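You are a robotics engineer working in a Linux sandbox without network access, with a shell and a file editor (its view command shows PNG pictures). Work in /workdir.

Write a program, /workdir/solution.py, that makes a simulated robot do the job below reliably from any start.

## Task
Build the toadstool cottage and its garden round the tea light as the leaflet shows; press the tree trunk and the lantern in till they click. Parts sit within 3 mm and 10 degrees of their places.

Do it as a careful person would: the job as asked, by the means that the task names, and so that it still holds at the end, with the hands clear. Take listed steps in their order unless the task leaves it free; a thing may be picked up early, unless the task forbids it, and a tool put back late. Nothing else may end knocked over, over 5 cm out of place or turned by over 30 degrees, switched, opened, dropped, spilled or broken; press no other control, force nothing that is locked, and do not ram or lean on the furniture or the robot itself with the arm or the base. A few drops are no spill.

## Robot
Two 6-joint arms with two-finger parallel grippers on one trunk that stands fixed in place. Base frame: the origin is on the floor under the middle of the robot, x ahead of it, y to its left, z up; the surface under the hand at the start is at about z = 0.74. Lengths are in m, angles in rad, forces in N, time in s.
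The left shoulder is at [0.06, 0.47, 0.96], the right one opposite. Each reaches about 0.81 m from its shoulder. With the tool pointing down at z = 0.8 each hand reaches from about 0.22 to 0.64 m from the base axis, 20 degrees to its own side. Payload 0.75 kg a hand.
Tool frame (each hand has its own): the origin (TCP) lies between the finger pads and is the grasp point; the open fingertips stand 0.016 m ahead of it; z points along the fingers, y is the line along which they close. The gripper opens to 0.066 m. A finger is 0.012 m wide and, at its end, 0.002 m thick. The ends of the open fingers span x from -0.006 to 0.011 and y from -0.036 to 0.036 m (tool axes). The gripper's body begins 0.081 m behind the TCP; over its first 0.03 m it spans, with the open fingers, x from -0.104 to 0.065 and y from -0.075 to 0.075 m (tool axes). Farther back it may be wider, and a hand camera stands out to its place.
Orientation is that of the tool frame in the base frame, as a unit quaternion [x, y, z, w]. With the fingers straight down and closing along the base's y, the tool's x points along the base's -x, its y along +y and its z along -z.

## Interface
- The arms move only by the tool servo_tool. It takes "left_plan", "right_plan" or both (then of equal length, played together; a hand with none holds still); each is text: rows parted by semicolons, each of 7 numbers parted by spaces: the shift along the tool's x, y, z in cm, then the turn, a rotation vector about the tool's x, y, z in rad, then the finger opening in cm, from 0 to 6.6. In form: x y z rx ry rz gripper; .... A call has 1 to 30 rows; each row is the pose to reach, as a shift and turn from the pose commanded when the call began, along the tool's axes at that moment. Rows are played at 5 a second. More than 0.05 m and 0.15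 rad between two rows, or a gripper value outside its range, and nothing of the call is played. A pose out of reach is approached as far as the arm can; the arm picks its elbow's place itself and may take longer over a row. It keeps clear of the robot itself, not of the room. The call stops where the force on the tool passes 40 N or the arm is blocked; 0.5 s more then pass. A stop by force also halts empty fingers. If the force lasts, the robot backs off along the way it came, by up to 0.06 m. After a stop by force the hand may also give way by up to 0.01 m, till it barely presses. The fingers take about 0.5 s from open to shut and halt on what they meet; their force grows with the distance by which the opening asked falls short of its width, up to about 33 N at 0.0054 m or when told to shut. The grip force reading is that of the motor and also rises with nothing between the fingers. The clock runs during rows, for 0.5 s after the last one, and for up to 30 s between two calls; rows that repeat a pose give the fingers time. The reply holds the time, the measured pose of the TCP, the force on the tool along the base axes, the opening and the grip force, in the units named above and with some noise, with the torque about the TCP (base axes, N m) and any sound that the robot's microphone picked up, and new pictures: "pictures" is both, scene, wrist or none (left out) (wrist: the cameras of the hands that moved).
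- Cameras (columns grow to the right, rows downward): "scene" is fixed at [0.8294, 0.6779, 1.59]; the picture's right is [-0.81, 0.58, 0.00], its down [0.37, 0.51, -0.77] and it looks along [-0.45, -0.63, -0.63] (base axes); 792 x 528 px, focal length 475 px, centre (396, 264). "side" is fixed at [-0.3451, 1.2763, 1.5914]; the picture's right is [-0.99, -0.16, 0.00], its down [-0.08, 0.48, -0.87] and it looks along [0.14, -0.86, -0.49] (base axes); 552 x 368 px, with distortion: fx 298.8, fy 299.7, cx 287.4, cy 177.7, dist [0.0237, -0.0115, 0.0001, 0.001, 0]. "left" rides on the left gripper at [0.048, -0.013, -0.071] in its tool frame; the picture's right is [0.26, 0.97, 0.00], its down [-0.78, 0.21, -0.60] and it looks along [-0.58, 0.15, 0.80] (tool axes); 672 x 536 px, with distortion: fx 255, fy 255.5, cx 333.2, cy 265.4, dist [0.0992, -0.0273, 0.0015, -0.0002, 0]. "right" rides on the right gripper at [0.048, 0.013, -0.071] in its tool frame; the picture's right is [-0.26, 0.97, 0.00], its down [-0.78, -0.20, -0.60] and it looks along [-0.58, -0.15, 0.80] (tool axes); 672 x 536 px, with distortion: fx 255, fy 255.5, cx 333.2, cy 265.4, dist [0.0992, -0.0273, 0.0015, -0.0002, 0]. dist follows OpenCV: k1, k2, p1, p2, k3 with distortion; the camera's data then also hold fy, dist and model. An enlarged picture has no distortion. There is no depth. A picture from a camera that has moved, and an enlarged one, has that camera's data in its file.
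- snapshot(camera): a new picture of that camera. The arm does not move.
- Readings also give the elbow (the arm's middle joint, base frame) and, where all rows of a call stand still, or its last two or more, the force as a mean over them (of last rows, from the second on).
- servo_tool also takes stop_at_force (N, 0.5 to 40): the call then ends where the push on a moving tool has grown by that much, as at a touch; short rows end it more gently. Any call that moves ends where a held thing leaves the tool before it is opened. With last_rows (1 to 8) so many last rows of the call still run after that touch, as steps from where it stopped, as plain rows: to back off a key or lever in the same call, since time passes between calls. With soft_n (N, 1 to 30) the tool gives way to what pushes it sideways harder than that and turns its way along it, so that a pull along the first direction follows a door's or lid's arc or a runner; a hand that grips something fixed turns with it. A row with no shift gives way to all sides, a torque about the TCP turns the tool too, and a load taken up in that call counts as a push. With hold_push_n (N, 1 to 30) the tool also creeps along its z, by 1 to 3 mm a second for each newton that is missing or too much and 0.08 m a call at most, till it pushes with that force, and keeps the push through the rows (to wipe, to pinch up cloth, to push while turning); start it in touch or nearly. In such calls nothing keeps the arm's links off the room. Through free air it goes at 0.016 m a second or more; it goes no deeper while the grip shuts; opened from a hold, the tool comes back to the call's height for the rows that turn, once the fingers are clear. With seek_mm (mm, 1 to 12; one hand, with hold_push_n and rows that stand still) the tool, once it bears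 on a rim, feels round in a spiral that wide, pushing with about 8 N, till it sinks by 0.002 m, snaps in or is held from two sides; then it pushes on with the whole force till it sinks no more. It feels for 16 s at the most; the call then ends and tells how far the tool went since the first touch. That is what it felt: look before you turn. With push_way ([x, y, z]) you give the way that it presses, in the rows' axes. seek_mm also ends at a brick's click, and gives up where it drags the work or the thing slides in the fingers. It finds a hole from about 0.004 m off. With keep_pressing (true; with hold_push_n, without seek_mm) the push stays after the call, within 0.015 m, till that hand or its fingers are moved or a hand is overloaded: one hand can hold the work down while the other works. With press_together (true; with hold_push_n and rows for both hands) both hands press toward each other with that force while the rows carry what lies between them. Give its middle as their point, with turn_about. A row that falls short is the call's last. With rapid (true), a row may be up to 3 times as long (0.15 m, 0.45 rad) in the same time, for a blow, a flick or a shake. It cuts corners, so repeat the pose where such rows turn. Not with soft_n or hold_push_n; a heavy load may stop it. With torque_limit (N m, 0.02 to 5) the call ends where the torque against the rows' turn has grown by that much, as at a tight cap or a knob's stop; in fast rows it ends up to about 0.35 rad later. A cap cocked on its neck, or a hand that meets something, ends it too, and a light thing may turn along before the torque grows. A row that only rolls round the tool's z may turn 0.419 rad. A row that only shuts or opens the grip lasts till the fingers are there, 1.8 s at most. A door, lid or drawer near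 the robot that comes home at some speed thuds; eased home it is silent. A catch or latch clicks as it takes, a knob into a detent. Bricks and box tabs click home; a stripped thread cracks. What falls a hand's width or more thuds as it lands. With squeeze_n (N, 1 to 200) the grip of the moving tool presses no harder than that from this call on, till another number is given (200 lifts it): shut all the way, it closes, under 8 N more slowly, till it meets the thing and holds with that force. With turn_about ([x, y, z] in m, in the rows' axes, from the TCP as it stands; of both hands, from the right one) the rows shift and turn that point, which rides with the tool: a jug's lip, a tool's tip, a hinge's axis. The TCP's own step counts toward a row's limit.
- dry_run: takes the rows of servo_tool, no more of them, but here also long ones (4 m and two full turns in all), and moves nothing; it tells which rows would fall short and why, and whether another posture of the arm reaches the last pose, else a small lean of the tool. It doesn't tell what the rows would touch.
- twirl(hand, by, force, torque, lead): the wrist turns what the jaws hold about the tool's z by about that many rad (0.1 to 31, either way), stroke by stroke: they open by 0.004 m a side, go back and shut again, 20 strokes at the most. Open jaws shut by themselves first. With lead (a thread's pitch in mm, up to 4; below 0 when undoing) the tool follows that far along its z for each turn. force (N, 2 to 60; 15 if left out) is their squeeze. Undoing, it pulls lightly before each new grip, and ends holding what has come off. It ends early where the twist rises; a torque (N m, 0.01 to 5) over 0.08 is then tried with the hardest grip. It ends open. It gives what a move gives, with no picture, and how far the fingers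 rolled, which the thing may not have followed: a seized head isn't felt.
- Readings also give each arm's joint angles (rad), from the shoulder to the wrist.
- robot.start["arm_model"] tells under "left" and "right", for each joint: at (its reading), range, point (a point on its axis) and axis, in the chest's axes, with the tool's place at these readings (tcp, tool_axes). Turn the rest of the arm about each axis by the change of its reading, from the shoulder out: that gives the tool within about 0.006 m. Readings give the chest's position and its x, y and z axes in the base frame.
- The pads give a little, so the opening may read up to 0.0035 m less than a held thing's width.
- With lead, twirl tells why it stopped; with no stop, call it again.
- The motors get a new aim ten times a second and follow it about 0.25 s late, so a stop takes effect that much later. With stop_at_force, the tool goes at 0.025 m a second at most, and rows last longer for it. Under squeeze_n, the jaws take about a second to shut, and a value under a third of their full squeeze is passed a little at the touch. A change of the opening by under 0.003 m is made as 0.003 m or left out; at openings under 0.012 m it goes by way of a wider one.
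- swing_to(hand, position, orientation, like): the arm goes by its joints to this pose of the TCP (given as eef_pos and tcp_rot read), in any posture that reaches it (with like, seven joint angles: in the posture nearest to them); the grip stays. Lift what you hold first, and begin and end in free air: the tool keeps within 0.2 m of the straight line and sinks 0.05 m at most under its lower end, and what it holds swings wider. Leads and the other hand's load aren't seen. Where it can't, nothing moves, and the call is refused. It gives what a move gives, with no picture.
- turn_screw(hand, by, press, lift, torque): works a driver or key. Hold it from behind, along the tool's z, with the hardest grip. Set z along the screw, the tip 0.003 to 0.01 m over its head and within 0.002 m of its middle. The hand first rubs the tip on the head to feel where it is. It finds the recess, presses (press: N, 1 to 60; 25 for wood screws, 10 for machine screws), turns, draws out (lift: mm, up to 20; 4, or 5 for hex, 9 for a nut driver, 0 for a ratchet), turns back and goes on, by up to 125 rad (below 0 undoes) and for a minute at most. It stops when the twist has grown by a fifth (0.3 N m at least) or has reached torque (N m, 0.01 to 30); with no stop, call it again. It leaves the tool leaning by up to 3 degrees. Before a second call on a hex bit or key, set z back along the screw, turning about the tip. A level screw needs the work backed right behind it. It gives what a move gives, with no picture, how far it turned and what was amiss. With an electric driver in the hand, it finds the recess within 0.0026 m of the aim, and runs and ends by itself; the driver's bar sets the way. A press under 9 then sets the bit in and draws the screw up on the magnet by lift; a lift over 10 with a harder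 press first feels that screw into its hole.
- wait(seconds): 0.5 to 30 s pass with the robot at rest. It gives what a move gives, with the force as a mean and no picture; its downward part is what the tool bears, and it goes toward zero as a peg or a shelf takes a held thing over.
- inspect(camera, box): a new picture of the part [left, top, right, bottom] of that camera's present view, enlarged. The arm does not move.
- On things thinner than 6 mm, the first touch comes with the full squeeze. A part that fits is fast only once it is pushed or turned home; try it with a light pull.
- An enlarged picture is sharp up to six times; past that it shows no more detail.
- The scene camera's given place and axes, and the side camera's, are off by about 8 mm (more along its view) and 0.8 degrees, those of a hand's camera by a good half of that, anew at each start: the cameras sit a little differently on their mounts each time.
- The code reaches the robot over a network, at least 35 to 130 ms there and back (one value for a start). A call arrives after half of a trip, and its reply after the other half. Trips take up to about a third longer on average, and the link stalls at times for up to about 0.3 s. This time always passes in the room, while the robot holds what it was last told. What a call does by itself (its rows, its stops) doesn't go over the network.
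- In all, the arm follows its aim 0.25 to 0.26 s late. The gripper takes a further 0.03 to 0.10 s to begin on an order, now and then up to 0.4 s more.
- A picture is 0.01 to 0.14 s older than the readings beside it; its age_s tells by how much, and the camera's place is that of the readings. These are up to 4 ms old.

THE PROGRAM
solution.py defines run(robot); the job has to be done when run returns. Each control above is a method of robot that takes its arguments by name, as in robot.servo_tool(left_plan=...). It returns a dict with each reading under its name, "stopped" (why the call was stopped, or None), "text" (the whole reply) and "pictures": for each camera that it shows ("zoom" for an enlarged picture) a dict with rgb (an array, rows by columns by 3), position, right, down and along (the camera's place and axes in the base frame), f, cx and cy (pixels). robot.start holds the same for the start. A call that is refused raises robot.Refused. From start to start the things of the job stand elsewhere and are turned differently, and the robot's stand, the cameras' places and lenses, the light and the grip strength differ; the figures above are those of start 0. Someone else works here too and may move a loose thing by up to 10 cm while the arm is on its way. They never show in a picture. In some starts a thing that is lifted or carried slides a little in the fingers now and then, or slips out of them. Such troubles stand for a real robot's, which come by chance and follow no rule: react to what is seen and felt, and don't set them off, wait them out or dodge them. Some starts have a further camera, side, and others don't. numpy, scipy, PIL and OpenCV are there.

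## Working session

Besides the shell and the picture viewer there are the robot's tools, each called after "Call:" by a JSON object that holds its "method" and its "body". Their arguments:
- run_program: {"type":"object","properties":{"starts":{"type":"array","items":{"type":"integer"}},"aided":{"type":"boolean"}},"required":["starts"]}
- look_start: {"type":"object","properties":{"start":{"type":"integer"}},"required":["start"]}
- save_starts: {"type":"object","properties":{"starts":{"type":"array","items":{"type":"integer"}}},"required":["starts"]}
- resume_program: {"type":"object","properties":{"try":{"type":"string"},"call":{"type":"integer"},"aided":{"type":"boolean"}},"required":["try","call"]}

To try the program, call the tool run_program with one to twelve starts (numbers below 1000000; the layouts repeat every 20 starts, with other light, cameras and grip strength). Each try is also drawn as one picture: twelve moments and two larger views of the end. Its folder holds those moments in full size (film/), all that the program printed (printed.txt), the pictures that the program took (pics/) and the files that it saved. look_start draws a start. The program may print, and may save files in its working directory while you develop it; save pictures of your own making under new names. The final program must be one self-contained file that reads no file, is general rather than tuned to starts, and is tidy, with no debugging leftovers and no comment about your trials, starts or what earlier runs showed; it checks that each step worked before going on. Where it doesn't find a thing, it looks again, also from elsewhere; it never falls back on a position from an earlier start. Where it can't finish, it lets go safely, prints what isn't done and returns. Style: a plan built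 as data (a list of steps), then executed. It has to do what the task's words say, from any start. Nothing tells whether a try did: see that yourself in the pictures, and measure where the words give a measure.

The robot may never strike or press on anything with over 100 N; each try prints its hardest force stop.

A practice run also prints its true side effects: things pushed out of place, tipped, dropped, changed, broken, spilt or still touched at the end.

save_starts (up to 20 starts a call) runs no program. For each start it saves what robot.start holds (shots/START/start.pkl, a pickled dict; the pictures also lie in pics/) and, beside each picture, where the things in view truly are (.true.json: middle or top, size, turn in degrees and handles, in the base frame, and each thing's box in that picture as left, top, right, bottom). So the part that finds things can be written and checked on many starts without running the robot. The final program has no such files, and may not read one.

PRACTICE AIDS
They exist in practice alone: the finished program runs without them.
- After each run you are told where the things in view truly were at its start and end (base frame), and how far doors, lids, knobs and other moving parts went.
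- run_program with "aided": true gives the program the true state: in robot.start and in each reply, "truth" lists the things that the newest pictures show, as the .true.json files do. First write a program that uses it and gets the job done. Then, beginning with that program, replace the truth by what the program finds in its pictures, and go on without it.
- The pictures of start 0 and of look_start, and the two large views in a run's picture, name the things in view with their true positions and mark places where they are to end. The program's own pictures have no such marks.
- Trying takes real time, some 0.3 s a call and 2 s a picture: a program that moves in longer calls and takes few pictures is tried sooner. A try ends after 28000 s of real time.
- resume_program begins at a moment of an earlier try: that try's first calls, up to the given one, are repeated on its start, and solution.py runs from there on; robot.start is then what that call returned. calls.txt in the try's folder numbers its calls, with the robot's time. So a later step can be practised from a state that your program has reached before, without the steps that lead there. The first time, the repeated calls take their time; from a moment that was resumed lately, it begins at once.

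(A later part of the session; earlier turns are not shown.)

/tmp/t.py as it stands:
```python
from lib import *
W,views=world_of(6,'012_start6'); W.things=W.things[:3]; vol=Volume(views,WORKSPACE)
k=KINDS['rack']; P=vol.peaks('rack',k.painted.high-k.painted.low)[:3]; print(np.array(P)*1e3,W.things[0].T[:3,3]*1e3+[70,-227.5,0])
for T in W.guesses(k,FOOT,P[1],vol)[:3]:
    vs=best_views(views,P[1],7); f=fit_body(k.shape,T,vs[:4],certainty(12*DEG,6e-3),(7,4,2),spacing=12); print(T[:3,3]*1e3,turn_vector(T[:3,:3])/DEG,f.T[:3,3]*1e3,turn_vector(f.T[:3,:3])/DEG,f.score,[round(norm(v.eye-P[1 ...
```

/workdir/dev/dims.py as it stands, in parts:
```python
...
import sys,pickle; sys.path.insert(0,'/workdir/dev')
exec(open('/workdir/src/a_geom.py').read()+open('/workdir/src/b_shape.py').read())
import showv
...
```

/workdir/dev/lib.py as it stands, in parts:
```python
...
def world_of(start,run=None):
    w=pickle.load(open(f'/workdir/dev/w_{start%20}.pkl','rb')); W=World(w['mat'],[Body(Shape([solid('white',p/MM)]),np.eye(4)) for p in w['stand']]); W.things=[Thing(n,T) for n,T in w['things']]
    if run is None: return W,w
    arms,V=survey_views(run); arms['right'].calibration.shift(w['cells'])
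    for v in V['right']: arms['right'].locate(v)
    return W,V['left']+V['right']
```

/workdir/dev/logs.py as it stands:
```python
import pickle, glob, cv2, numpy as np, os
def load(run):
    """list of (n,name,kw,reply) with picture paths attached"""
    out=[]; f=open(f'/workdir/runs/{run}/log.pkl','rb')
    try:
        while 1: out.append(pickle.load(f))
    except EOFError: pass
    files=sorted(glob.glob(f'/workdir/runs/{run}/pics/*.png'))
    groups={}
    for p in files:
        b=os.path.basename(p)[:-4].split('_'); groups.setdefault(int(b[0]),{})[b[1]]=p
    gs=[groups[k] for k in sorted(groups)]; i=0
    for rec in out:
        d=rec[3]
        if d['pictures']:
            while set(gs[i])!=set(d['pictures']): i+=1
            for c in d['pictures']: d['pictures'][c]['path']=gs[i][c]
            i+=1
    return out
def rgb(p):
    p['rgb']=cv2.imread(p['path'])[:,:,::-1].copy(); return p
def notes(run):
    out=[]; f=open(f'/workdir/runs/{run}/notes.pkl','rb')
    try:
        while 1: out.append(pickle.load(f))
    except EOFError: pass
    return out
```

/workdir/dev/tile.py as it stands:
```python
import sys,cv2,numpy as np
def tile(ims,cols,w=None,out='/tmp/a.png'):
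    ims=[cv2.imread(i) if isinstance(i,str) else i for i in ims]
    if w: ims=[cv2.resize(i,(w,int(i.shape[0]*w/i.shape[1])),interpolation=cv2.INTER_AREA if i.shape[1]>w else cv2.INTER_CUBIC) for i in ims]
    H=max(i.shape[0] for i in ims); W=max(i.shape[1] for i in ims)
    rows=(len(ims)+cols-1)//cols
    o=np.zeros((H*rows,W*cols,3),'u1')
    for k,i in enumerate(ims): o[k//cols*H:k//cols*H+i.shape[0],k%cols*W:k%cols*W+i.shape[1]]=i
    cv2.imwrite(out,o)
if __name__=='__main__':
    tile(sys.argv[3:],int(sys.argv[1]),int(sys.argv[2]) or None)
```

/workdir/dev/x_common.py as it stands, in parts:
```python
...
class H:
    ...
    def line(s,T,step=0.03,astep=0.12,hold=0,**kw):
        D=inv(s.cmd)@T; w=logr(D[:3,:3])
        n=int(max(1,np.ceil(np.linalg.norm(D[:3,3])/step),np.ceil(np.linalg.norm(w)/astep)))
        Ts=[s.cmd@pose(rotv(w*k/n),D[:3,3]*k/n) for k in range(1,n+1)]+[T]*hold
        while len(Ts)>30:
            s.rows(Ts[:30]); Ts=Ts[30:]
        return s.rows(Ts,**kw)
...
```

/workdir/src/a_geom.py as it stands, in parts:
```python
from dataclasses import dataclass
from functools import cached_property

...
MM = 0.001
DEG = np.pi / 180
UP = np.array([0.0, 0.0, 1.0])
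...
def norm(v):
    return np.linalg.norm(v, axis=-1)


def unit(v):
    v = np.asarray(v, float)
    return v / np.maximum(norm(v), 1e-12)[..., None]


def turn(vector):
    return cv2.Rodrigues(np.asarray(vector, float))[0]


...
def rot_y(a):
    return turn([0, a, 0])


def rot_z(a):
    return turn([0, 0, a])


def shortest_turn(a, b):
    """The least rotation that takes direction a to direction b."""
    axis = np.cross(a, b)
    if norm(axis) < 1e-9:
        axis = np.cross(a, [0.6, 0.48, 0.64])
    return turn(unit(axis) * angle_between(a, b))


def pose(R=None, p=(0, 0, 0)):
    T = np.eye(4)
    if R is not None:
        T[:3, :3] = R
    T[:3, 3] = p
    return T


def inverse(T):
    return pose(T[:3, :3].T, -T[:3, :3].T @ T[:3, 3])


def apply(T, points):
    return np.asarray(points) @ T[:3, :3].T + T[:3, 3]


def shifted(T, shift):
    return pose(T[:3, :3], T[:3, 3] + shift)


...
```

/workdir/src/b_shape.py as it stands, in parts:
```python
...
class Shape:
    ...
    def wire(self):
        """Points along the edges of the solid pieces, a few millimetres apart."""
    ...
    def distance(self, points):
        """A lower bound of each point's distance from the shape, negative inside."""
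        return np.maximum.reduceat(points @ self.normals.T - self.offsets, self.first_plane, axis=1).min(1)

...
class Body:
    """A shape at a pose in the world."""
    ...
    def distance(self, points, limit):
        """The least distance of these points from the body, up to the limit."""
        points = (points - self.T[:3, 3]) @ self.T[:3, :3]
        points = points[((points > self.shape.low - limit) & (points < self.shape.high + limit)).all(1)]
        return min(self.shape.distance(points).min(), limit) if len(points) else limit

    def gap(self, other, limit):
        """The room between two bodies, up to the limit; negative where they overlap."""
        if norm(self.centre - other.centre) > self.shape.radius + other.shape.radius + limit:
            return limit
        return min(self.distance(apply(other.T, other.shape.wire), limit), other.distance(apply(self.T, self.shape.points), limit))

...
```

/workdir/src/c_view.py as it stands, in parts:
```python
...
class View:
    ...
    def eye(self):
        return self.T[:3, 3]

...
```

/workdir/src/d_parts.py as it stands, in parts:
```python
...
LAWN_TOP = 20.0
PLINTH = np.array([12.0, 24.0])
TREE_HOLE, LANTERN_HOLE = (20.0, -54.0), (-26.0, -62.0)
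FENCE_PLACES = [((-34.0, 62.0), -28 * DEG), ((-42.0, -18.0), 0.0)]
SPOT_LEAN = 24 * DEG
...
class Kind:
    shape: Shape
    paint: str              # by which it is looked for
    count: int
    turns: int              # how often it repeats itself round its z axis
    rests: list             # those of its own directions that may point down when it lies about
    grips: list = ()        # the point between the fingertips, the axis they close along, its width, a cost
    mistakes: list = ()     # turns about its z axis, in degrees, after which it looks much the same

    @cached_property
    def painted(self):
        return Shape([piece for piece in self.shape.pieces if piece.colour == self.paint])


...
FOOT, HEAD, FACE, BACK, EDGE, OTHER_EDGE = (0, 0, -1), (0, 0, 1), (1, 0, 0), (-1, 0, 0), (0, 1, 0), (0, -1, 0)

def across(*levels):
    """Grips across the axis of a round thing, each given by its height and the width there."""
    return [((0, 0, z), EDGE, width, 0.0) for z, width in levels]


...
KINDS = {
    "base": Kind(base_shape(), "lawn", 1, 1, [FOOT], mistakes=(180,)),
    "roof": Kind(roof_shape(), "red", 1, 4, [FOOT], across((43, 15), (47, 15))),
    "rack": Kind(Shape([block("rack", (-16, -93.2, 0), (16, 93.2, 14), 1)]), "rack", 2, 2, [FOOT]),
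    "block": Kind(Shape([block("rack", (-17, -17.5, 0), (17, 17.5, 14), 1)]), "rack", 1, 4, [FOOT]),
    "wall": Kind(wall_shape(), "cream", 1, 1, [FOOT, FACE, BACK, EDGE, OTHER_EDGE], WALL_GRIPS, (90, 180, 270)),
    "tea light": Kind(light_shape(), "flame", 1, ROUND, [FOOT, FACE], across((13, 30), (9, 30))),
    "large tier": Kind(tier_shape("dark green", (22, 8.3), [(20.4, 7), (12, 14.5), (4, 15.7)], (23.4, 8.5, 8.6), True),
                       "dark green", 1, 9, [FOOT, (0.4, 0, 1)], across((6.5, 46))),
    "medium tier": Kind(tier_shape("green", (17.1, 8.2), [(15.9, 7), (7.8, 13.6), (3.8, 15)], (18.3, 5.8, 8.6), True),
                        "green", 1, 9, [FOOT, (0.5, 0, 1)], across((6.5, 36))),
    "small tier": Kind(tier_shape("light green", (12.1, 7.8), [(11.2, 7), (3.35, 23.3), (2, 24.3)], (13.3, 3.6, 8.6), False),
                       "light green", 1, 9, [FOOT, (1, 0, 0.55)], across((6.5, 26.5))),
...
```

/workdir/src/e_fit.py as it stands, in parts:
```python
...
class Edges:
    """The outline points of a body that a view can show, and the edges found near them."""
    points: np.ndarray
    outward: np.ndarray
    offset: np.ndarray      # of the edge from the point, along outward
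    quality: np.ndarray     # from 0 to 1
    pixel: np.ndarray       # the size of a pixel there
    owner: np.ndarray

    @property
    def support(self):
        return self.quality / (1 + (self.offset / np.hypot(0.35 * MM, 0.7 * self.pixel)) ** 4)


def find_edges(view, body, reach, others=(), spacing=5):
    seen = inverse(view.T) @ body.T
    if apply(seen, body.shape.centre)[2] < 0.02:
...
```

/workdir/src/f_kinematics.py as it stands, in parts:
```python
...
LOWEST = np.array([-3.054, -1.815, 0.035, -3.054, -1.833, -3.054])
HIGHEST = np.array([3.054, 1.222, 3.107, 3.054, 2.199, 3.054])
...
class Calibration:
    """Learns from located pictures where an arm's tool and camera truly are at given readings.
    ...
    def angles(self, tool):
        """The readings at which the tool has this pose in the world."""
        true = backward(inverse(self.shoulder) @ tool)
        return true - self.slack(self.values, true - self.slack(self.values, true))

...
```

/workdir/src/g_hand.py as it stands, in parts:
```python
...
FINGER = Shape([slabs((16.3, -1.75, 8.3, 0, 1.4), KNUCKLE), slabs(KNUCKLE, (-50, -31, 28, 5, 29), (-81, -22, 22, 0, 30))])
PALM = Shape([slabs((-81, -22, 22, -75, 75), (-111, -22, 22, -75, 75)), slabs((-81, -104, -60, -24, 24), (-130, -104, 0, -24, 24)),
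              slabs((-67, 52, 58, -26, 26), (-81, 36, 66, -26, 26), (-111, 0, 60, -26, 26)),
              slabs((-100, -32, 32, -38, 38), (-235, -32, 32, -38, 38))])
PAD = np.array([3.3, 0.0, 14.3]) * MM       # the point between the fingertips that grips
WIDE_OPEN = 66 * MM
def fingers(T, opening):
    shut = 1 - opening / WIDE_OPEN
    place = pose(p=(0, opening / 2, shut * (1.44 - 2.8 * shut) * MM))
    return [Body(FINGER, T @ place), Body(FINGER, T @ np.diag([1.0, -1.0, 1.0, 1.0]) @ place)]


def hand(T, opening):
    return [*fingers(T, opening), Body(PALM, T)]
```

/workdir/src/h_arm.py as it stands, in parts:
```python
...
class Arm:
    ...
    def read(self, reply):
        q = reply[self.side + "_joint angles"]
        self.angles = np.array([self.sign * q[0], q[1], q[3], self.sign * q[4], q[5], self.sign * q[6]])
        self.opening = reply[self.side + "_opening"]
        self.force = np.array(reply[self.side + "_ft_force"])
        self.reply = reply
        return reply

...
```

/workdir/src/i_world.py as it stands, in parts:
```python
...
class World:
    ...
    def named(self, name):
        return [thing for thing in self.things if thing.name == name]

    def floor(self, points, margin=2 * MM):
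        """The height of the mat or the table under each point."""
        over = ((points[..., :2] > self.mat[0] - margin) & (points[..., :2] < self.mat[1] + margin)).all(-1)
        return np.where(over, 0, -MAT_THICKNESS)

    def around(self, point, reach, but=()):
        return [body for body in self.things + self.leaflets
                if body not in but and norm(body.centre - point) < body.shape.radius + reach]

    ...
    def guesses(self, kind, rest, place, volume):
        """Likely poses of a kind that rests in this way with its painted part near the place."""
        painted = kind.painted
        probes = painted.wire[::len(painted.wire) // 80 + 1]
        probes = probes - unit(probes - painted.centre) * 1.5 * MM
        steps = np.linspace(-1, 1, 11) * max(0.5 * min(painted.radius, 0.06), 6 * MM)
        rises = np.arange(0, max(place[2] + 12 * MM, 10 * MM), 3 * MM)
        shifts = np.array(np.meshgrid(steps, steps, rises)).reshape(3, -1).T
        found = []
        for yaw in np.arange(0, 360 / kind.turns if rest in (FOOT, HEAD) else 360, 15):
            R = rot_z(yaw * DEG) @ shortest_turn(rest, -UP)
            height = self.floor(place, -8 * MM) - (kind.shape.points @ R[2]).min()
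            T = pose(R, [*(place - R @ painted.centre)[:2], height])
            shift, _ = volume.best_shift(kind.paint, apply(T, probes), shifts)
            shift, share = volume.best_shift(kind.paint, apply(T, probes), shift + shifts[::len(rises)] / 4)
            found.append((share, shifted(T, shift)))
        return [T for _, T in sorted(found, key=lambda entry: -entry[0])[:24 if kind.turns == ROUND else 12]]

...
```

```bash
cd /workdir && sed -i 's/vol=Volume(views,WORKSPACE)/vol=Volume(views,WORKSPACE); vol.erase(W.slab,-MM)/' /tmp/t.py && cat >> /tmp/t.py <<'E'
i=np.searchsorted(vol.axes[0],0.58); j=np.searchsorted(vol.axes[1],-0.2)
print((vol.shares['rack'][i:i+22,j,:12].T[::-1]*10).astype(int)); print(k.painted.wire.shape)
E
dev/py /tmp/t.py
```

```text
[[ 608.  215.    9.]
 [ 605. -226.    9.]
 [ 278. -415.   30.]] [ 609.88 -227.5     0.07]
[ 588.5 -226.     0. ] [0. 0. 0.] [ 588.91 -226.61   -0.81] [ 0.74  6.56 -1.9 ] 0.1899960722265123 [np.float64(0.22), np.float64(0.28), np.float64(0.25), np.float64(0.24), np.float64(0.4), np.float64(0.35), np.float64(0.41)]
[ 593.  -227.5    0. ] [ 0.  0. 15.] [ 592.55 -226.97    0.7 ] [ 0.06  5.68 14.44] 0.15793167230192245 [np.float64(0.22), np.float64(0.28), np.float64(0.25), np.float64(0.24), np.float64(0.4), np.float64(0.35), np.float64(0.41)]
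[ 623.  -224.5    0. ] [  0.   0. 165.] [ 620.56 -225.87    2.23] [  2.9    0.63 166.72] 0.15084356512925753 [np.float64(0.22), np.float64(0.28), np.float64(0.25), np.float64(0.24), np.float64(0.4), np.float64(0.35), np.float64(0.41)]
[[6 5 6 8 8 8 8 9 9 8 3 2 2 1 0 0 0 1 1 1 0 1]
 [6 6 6 8 9 9 9 9 9 9 8 3 3 2 0 0 0 0 1 3 2 0]
 [5 6 5 8 9 9 9 9 9 9 9 9 7 2 1 0 0 0 1 2 3 0]
 [5 5 6 6 8 9 9 9 9 9 9 9 7 7 3 0 0 0 0 1 2 1]
 [2 5 5 6 8 9 9 9 9 8 9 9 8 6 6 0 0 0 0 0 1 1]
 [0 1 5 5 8 9 9 9 9 9 9 9 9 6 6 4 2 0 0 0 0 0]
 [0 0 3 5 7 9 9 9 9 9 9 8 9 6 6 5 3 2 0 0 0 0]
 [0 0 0 2 6 9 9 9 9 9 9 9 8 6 6 6 3 3 1 0 0 0]
 [0 0 0 0 2 8 9 9 9 9 9 9 8 7 6 6 5 3 1 0 0 0]
 [0 0 0 0 0 6 8 9 9 9 9 9 9 7 7 6 4 5 1 0 0 0]
 [0 0 0 0 0 0 0 0 0 0 0 0 0 0 0 0 0 0 0 0 0 0]
 [0 0 0 0 0 0 0 0 0 0 0 0 0 0 0 0 0 0 0 0 0 0]]
(1124, 3)
```

```bash
cd /workdir && python - <<'E'
s=open('src/i_world.py').read()
s=s.replace("probes = painted.wire[::len(painted.wire) // 80 + 1]","probes = np.random.default_rng(0).permutation(painted.wire)[:120]")
s=s.replace("probes = probes - unit(probes - painted.centre) * 1.5 * MM","probes = np.clip(probes, painted.low + 2 * MM, painted.high - 2 * MM)")
open('src/i_world.py','w').write(s)
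E
dev/par dev/t_find.py q 012_start{1,2,4,5,6,8,12,15} | cut -c1-220
```

```text
012_start1 placed 23 tie [-0.19 -1.16 -0.19] mat [-50.89  -1.03] 1 t 8 3 3 11 []
     base:0.65 roof:0.87 rack:0.85,0.83 block:0.66 wall:0.80 tea li:0.81 large :0.91 medium:0.69 small :0.85 window:0.72,0.66 door:0.84 lanter:0.68 trunk:0.76 fence:0.76,0.74 spot:0.72,0.71,0.73,0.61 LACK []
012_start4 placed 24 tie [-0.05 -0.28  0.13] mat [-50.91   0.07] 1 t 7 3 3 14 []
     base:0.73 roof:0.89 rack:0.81,0.91 block:0.64 wall:0.55 tea li:0.77 large :0.89 medium:0.77 small :0.87 window:0.68,0.60 door:0.83 lanter:0.67 trunk:0.78 fence:0.71,0.70 spot:0.82,0.73,0.66,0.67 LACK []
012_start6 placed 24 tie [ 0.05 -0.38  0.01] mat [-48.88  -1.  ] 1 t 7 4 4 12 []
     base:0.68 roof:0.90 rack:0.73,0.92 block:0.58 wall:0.75 tea li:0.68 large :0.90 medium:0.77 small :0.82 window:0.69,0.69 door:0.78 lanter:0.63 trunk:0.77 fence:0.74,0.70 spot:0.71,0.71,0.68,0.61 LACK []
012_start12 placed 24 tie [ 0.01 -0.44  0.03] mat [-50.87   0.98] 1 t 8 3 4 21 []
     base:0.69 roof:0.84 rack:0.83,0.82 block:0.61 wall:0.50 tea li:0.72 large :0.89 medium:0.80 small :0.77 window:0.64,0.64 door:0.84 lanter:0.50 trunk:0.79 fence:0.74,0.70 spot:0.77,0.66,0.67,0.60 LACK []
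012_start2 placed 24 tie [ 0.01 -0.46  0.01] mat [-49.91  -1.  ] 0 t 7 4 3 17 []
     base:0.65 roof:0.80 rack:0.83,0.87 block:0.62 wall:0.74 tea li:0.62 large :0.86 medium:0.74 small :0.80 window:0.70,0.68 door:0.84 lanter:0.62 trunk:0.77 fence:0.64,0.62 spot:0.72,0.61,0.54,0.58 LACK []
012_start5 placed 24 tie [ 0.03 -0.35  0.03] mat [-50.88   0.99] 1 t 7 4 3 12 []
     base:0.69 roof:0.88 rack:0.78,0.87 block:0.60 wall:0.76 tea li:0.75 large :0.89 medium:0.83 small :0.80 window:0.72,0.66 door:0.84 lanter:0.55 trunk:0.79 fence:0.76,0.65 spot:0.76,0.74,0.70,0.61 LACK []
012_start8 placed 24 tie [-0.   -1.06 -0.05] mat [-48.89   0.98] 1 t 8 3 3 12 ['spot e=2.9 tilt 15/20 yaw 0']
     base:0.64 roof:0.85 rack:0.91,0.87 block:0.57 wall:0.86 tea li:0.79 large :0.86 medium:0.78 small :0.87 window:0.73,0.70 door:0.93 lanter:0.68 trunk:0.77 fence:0.77,0.73 spot:0.79,0.75,0.74,0.67 LACK []
012_start15 placed 24 tie [-0.   -0.36 -0.02] mat [-49.88  -0.05] 1 t 8 3 3 24 ['wall e=3.7 tilt 9/10 yaw 0']
     base:0.71 roof:0.87 rack:0.85,0.92 block:0.59 wall:0.41 tea li:0.79 large :0.83 medium:0.86 small :0.83 window:0.77,0.67 door:0.92 lanter:0.56 trunk:0.81 fence:0.76,0.70 spot:0.82,0.77,0.77,0.75 LACK []
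```

```bash
cd /workdir && python - <<'E'
s=open('src/d_parts.py').read()
s=s.replace('''def across(*levels):
    """Grips across the axis of a round thing, each given by its height and the width there."""
    return [((0, 0, z), EDGE, width, 0.0) for z, width in levels]
''','''def across(*levels, period=10):
    """Grips across the axis of a round thing, each given by its height and the width there."""
    return [((0, 0, z), rot_z(a * DEG)[:, 1], width, 0.0) for z, width in levels for a in range(0, period, 10)]
''')
s=s.replace("across((43, 15), (47, 15))","across((45, 15), period=90)")
for w in('46','36','26.5'): s=s.replace(f"across((6.5, {w}))",f"across((6.5, {w}), period=40)")
open('src/d_parts.py','w').write(s)
E
cat > src/j_plan.py <<'E'


# ---------------------------------------------------------------- what goes where

@dataclass
class Step:
    part: str
    host: str               # the thing that takes the part
    seats: list             # the part's possible poses in the host's frame
    depth: float            # how far it slides along its own axis to get there
    drop: float = 0.0       # how far above its seat it may be let go
    click: bool = False


def seat(x, y, z, yaw=0.0):
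    return pose(rot_z(yaw), np.array([x, y, z]) * MM)


SPOT_SEATS = [pose(rot_z(k * 90 * DEG)) @ seat(26.5, 0, 25.6) @ pose(rot_y(SPOT_LEAN)) @ seat(0, 0, -11.75) for k in range(4)]
WINDOW_SEATS = [seat(0, y, 22, 90 * DEG) for y in (-24.55, 24.55)]
FENCE_SEATS = [seat(*place, LAWN_TOP - 9.3, yaw) for place, yaw in FENCE_PLACES]

PLAN = [
    Step("tea light", "base", [seat(*PLINTH, 22)], 4 * MM),
    Step("wall", "base", [seat(*PLINTH, LAWN_TOP)], 18 * MM, 2 * MM),
    Step("door", "wall", [seat(-24.55, 0, 6.4, 180 * DEG)], 43.6 * MM, 21 * MM),
    *[Step("window", "wall", WINDOW_SEATS, 28 * MM, 15 * MM)] * 2,
    Step("roof", "wall", [seat(0, 0, 45)], 5 * MM),
    *[Step("spot", "roof", SPOT_SEATS, 11.75 * MM, 3 * MM)] * 4,
    Step("trunk", "base", [seat(*TREE_HOLE, LAWN_TOP - 11)], 11 * MM, click=True),
    Step("large tier", "trunk", [seat(0, 0, 30.9)], 42 * MM, 18 * MM),
    Step("medium tier", "trunk", [seat(0, 0, 46.6)], 26.2 * MM, 12 * MM),
    Step("small tier", "trunk", [seat(0, 0, 61.6)], 11.2 * MM, 3 * MM),
    *[Step("fence", "base", FENCE_SEATS, 9.3 * MM, 3 * MM)] * 2,
    Step("lantern", "base", [seat(*LANTERN_HOLE, LAWN_TOP - 11.15)], 11.15 * MM, click=True),
]


# ---------------------------------------------------------------- choosing grips

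class Grasps:
    """Poses of the tool in a thing's frame, with the width between the fingers and a cost."""

    def __init__(self, shape, entries):
        self.shape = shape
        self.T, self.width, self.cost = (np.array(column) for column in zip(*entries))
        self.fitting = {}

    def fits(self, i):
        """Whether the shut fingers meet the thing with their tips first."""
        if i not in self.fitting:
            thing = Body(self.shape, np.eye(4))
            self.fitting[i] = min(body.gap(thing, MM) for body in hand(self.T[i], self.width[i])) > -0.8 * MM
        return self.fitting[i]


@cache
def grasps_of(name):
    entries = []
    for point, axis, width, cost in KINDS[name].grips:
        for side in (1, -1):
            y = side * np.array(axis, float)
            for angle in np.arange(0, 360, 7.5) * DEG:
                z = turn(y * angle) @ -UP
                R = np.c_[np.cross(y, z), y, z]
                entries.append((pose(R, np.array(point) * MM - R @ PAD), width * MM, cost))
    return Grasps(KINDS[name].shape, entries)


def strain(angles):
    """What a posture costs: little in the middle of the arm's reach, infinite where it won't do."""
    stretch, roll, pitch = angles[..., 2], np.abs(angles[..., 3]), angles[..., 4]
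    fine = ((angles > LOWEST + 0.12) & (angles < HIGHEST - 0.12)).all(-1) & (stretch > 0.55) & (pitch > 0.25) & (roll < 2.1)
    cost = 3 * np.maximum(1.15 - stretch, 0) ** 2 + 8 * np.maximum(0.6 - pitch, 0) ** 2 + 0.15 * roll ** 2 + 0.03 * angles[..., 5] ** 2
    return np.where(fine, cost, np.inf)


def headroom(world, tools, opening):
    """The heights of the fingers and of the palm above the mat or the table, for an array of tool poses."""
    tips = FINGER.points + np.multiply.outer(opening, (0, 0.5, 0))[..., None, :]
    heights = []
    for local in (np.concatenate([tips, tips * (1, -1, 1)], -2), PALM.points):
        points = local @ np.swapaxes(tools[:, :3, :3], 1, 2) + tools[:, None, :3, 3]
        heights.append((points[..., 2] - world.floor(points)).min(1))
    return heights


def room(bodies, obstacles, limit):
    return min([body.gap(other, limit) for body in bodies for other in obstacles], default=limit)


@dataclass
class Pose:
    """A pose at which a thing is taken or let go, so far above where it rests."""
    T: np.ndarray
    axis: np.ndarray        # along which it comes and goes
    run: float = 0.0        # how far along the axis the hand has to find its way
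    drop: float = 0.0
    cost: float = 0.0


class Station:
    """What each grasp costs an arm for a thing at one of several poses; room round the hand is checked on demand."""

    def __init__(self, world, arm, thing, grasps, poses):
        self.world, self.arm, self.thing, self.grasps = world, arm, thing, grasps
        turns = [pose(rot_z(2 * np.pi * k / thing.kind.turns)) for k in range(thing.kind.turns)]
        self.poses = [replace(entry, T=entry.T @ T) for entry in poses for T in turns]
        self.tools = np.array([shifted(entry.T, entry.axis * entry.drop) for entry in self.poses])[:, None] @ grasps.T
        self.costs, self.openings = np.full(self.tools.shape[:2], np.inf), {}
        s, i = np.nonzero((self.tools[..., 2, 2] < -0.3) & (np.abs(self.tools[..., 2, 1]) < 0.5))
        if len(s):
            tools = self.tools[s, i]
            tips, palm = headroom(world, tools, grasps.width[i] + 8 * MM)
            cost = strain(arm.calibration.angles(tools)) + 1.2 * (1 + tools[:, 2, 2]) ** 2 * 4 + 4 * tools[:, 2, 1] ** 2
            cost += np.clip(1 - tips / (3 * MM), 0, 1) ** 2 + np.clip(1 - palm / 0.025, 0, 1) ** 2
            cost += np.array([entry.cost for entry in self.poses])[s]
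            self.costs[s, i] = np.where((tips > 0.5 * MM) & (palm > 6 * MM), cost, np.inf)

    def check(self, s, i):
        """Chooses how far the fingers open, and adds the cost of the room that this leaves."""
        entry, tool, width = self.poses[s], self.tools[s, i], self.grasps.width[i]
        self.openings[s, i], best = None, 0.0
        if self.grasps.fits(i):
            thing, obstacles = Body(self.thing.shape, entry.T), self.world.around(tool[:3, 3], 0.16, [self.thing])
            rises = np.arange(0, entry.run + 24 * MM, 7 * MM)
            for play in (11 * MM, 6.5 * MM):
                opening = min(max(width + play, 13 * MM), WIDE_OPEN)
                least = min(1.0, (opening - width) / (9 * MM))
                for rise in rises:
                    *tips, palm = hand(shifted(tool, entry.axis * rise), opening)
                    shut = fingers(shifted(tool, entry.axis * rise), width) if rise < 8 * MM and entry.run else []
                    wanted = 4 * MM + min(rise / 5, 2.5 * MM)
                    least = min(least, room(tips + shut, obstacles, wanted) / wanted, room(tips, [thing], 3 * MM) / (3 * MM))
                    if least > max(best, 0.3) and rise in (rises[0], rises[-1]):
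                        least = min(least, room([palm], [*obstacles, thing], 0.018) / 0.018)
                    if least <= max(best, 0.3):
                        break
                if least > max(best, 0.3):
                    self.openings[s, i], best = opening, least
                if best > 0.72:
                    break
        else:
            self.costs[:, i] = np.inf
        self.costs[s, i] += 5 * (1 - best) ** 2 if best else np.inf


@dataclass
class Hold:
    pose: Pose
    tool: np.ndarray
    width: float
    opening: float


@dataclass
class Leg:
    """One grasp that takes a thing through some stations."""
    cost: float
    arm: Arm = None
    holds: list = ()


def cost_of(leg):
    return leg.cost


def best_leg(stations, limit=np.inf):
    grasps = stations[0].grasps
    for _ in range(1500):
        totals = grasps.cost + sum(station.costs.min(0) for station in stations)
        i = totals.argmin()
        if not totals[i] < limit:
            break
        chosen = [(station, station.costs[:, i].argmin()) for station in stations]
        unchecked = [(station, s) for station, s in chosen if (s, i) not in station.openings]
        if not unchecked:
            holds = [Hold(station.poses[s], station.tools[s, i], grasps.width[i], station.openings[s, i]) for station, s in chosen]
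            return Leg(totals[i], stations[0].arm, holds)
        station, s = unchecked[-1]
        station.check(s, i)
    return Leg(np.inf)


def seat_poses(step, seats):
    drops = np.linspace(0, step.drop, int(np.ceil(step.drop / (3 * MM))) + 1)
    return [Pose(T, T[:3, 2], step.depth - drop, drop, drop / 0.012) for T in seats for drop in drops]


def free_places(world, thing):
    """A few places on the mat where there is room to put a thing down and take it anew."""
    xs, ys = (np.arange(low + 0.05, high - 0.05, 0.015) for low, high in world.mat.T)
    places = np.array([(x, y, 0.005) for x in xs for y in ys])
    others = [other for other in world.things if other is not thing]
    free = np.min([other.shape.distance(apply(inverse(other.T), places)) for other in others], axis=0) - thing.shape.radius
    merit = np.minimum(free, 0.045) - 0.06 * np.abs(places[:, 0] - 0.38)
    return [places[(merit - 0.15 * np.abs(places[:, 1] - y)).argmax()] * (1, 1, 0) for y in (0.0, 0.14, -0.14)]


def layovers(world, thing):
    """Poses in which a thing may be put down on the mat."""
    poses, kind = [], thing.kind
    for place in free_places(world, thing):
        for rest in kind.layovers:
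            for yaw in np.arange(0, 360 / kind.turns if rest == FOOT else 360, 30) * DEG:
                R = rot_z(yaw) @ shortest_turn(rest, -UP)
                T = pose(R, [*(place - R @ kind.shape.centre)[:2], -(kind.shape.points @ R[2]).min()])
                poses.append(Pose(T, UP, MM, MM, 1.5))
    return poses


def best_route(world, arms, thing, goals, limit=np.inf):
    """The legs that take a thing from where it lies to one of the goals, by way of a layover if that is easier."""
    grasps = grasps_of(thing.name)
    starts = [Station(world, arm, thing, grasps, [Pose(thing.T, UP)]) for arm in arms]
    ends = [Station(world, arm, thing, grasps, goals) for arm in arms]
    route, cost = [], limit
    for pair in zip(starts, ends):
        leg = best_leg(pair, cost)
        route, cost = ([leg], leg.cost) if leg.cost < cost else (route, cost)
    firsts, lasts = ([best_leg([station], cost).cost for station in stations] for stations in (starts, ends))
    if cost < min(firsts) + min(lasts) + 4:
        return route, cost
    options = []
    for layover in layovers(world, thing):
        middles = [Station(world, arm, thing, grasps, [layover]) for arm in arms]
        pairs = list(zip(starts, middles)), list(zip(middles, ends))
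        options.append((sum(min((grasps.cost + a.costs.min(0) + b.costs.min(0)).min() for a, b in side) for side in pairs), pairs))
    for bound, pairs in sorted(options, key=lambda option: option[0])[:12]:
        if bound < cost - 0.3:
            legs = [min((best_leg(pair, cost) for pair in side), key=cost_of) for side in pairs]
            route, cost = min((route, cost), (legs, sum(map(cost_of, legs))), key=lambda option: option[1])
    return route, cost
E
python - <<'E'
s=open('/workdir/src/a_geom.py').read()
s=s.replace("import dataclass\n","import dataclass, replace\n").replace("import cached_property","import cache, cached_property")
open('/workdir/src/a_geom.py','w').write(s)
s=open('/workdir/src/d_parts.py').read()
s=s.replace('''    @cached_property
    def painted''','''    @property
    def layovers(self):
        """The ways in which it may be put down: things on pegs lie, the others stand."""
        return [rest for rest in self.rests if rest[0]][-1:] if "wood" in self.shape.colours else [FOOT]

    @cached_property
    def painted''')
open('/workdir/src/d_parts.py','w').write(s)
E
cat > dev/t_plan.py <<'E'
from lib import *
class A: pass
def arms_of(w):
    out=[]
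    for s,(given,values) in w['cal'].items():
        a=A(); a.side=s; a.sign=1 if s=='right' else -1; a.calibration=Calibration(given[0][:3,3],given[1]); a.calibration.values=values; out.append(a)
    return out
def tilt(h): return '%.0f%s'%(np.degrees(np.arccos(-h.tool[2,2])),'' if h.tool[2,0]<=0.02 else 'u')
def simulate(W,arms,label):
    done=[]; line=[]; t0=time.time()
    for step in PLAN:
        host=W.named(step.host)[0]; seats=[host.T@T for T in step.seats]; seats=[T for T in seats if all(norm(T[:3,3]-d.T[:3,3])>0.003 or d.name!=step.part for d in done)]
        t1=time.time(); goals=seat_poses(step,seats); best=None
        for th in [t for t in W.named(step.part) if t not in done]:
            route,cost=best_route(W,arms,th,goals)
            if best is None or cost<best[1]: best=route,cost,th
        route,cost,th=best; done.append(th)
        if route:
            th.T=route[-1].holds[-1].pose.T; h=route[-1].holds[-1]
            line.append(f"{step.part[:4]}:{cost:.1f}"+''.join(f"{l.arm.side[0].upper()}{tilt(l.holds[0])}>{tilt(l.holds[1])}" for l in route)+(f"d{h.pose.drop*1e3:.0f}" if h.pose.drop else '')+(f"[{time.time()-t1:.0f}s]" if time.time()-t1>4 else ''))
        else: th.T=seats[0]; line.append(step.part+':NONE[%.0fs]'%(time.time()-t1))
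    print(label,'%.0fs'%(time.time()-t0),' '.join(line))
if __name__=='__main__':
    for s in sys.argv[2:]:
        W,w=world_of(int(s)); simulate(W,arms_of(w),s)
E
dev/par dev/t_plan.py q 1 2 4 5 6 8 12 15
```

```text
1 77s tea :0.1R15u>15u wall:0.5R30>30 door:0.2R0>0 wind:0.3R7>8[9s] wind:6.7L45>45uR15>15 roof:0.1R15>15 spot:0.4R13>10ud3[27s] spot:0.5R15>9ud3[13s] spot:0.8L14u>39ud3[13s] spot:4.3L60>55d3[5s] trun:0.0R7>8 larg:3.0L8>8R8>8 medi:0.1R14u>8 smal:3.0L8>8R8>8 fenc:0.2R22u>23u fenc:0.7R16>15 lant:1.4R34>52u
4 71s tea :0.2L23>23 wall:0.6L20>30 door:0.5L23>23 wind:0.4L22>23 wind:1.0L22u>23u roof:1.5R45>45 spot:0.3L1>24d3[18s] spot:0.5L12u>31d3[14s] spot:1.7L37>20d3[11s] spot:1.9L45>27d3 trun:0.5R30>30 larg:2.9L30u>30ud18[13s] medi:0.6R29>30 smal:0.8L30>30 fenc:0.9R37>37 fence:NONE[1s] lant:1.2R43>45u
6 60s tea :0.3L3>30 wall:1.9L22u>22u door:5.2R38>37d21 wind:1.2L23>22 wind:1.8R37>37d3 roof:0.7R37>37 spot:0.6L8>31d3[12s] spot:0.7L15>38d3[8s] spot:2.2R36>36d3[13s] spot:3.2L51>29d3[7s] trun:0.1R23>22 larg:3.2L8>8R23>22[8s] medi:0.3R22>22 smal:3.5L52>52d3 fenc:0.4R22u>22u fence:NONE[1s] lant:2.2R43>45u
12 89s tea :0.3L3>30 wall:0.8L20>30 door:1.8R37>37d6 wind:0.9L30>30 wind:2.0R37>37d3 roof:0.7R38>37 spot:0.5L7>31d3[23s] spot:0.7L20>39d3[14s] spot:1.9L23>26d3[17s] spot:4.9L45>26d3[7s] trun:0.2R22>22 larg:3.2L0>0R23>22[10s] medi:0.2R22>22 smal:2.4L45>45 fenc:0.4R30>30 fence:NONE[1s] lant:8.0R41>41R41u>45
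2 26s tea :0.8L37u>37u wall:1.5L37u>37u door:6.2R30>30L45>45d9 wind:1.8L38>37d3 window:NONE[0s] roof:0.8L37>37 spot:0.8L14>38d3[5s] spot:1.1L24>44d3[4s] spot:4.4L59>55d3[8s] spot:NONE[3s] trun:0.5R30>30 larg:3.7L15>15R30>30 medi:0.5R14>37 smal:3.6L15>15R30>30 fenc:1.7R32>30 fence:NONE[0s] lant:1.3R35u>52
5 61s tea :0.9R37>37 wall:1.0L30u>30u door:0.8L30>30 wind:0.9L23>22 wind:1.8R14u>37ud9 roof:0.8R38>37 spot:0.6L7u>31ud3[14s] spot:0.7L14>39d3[9s] spot:2.3L44>26d3[13s] spot:4.4L45>26d3[5s] trun:0.2R23>22 larg:3.2L0>0R30>30[8s] medi:0.4R23>22 smal:2.3L45>45 fenc:0.4R29>30 fence:NONE[1s] lant:1.9L28>60u
8 71s tea :0.4R30>30 wall:0.3L22>22 door:0.5L15>15 wind:0.5L16>15 wind:1.0L31>30 roof:0.4R30>30 spot:0.4L1>24d3[24s] spot:0.6L13>11ud3[12s] spot:1.1L23>20d3[12s] spot:1.5L38>20d3 trun:0.1R15>15 larg:0.1R22>22[9s] medi:0.1R6>22 smal:0.9L30>30 fenc:0.3R22u>22u fence:NONE[1s] lant:1.6R28u>60
15 68s tea :0.5R3u>37u wall:0.8L21>30 door:1.3L22>23 wind:0.8L29>30 wind:3.4R39>37d3 roof:0.7R37>37 spot:0.5L8>31d3[10s] spot:0.6L7>31d3[6s] spot:1.5R30>38d3[15s] spot:5.4R36>24uL17>51d3[7s] trun:0.1R23>22 larg:3.4L6>23R23>22[11s] medi:0.2R22>22[5s] smal:2.3L45>45 fenc:0.4R22u>22u fence:NONE[1s] lantern:NONE[2s]
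```

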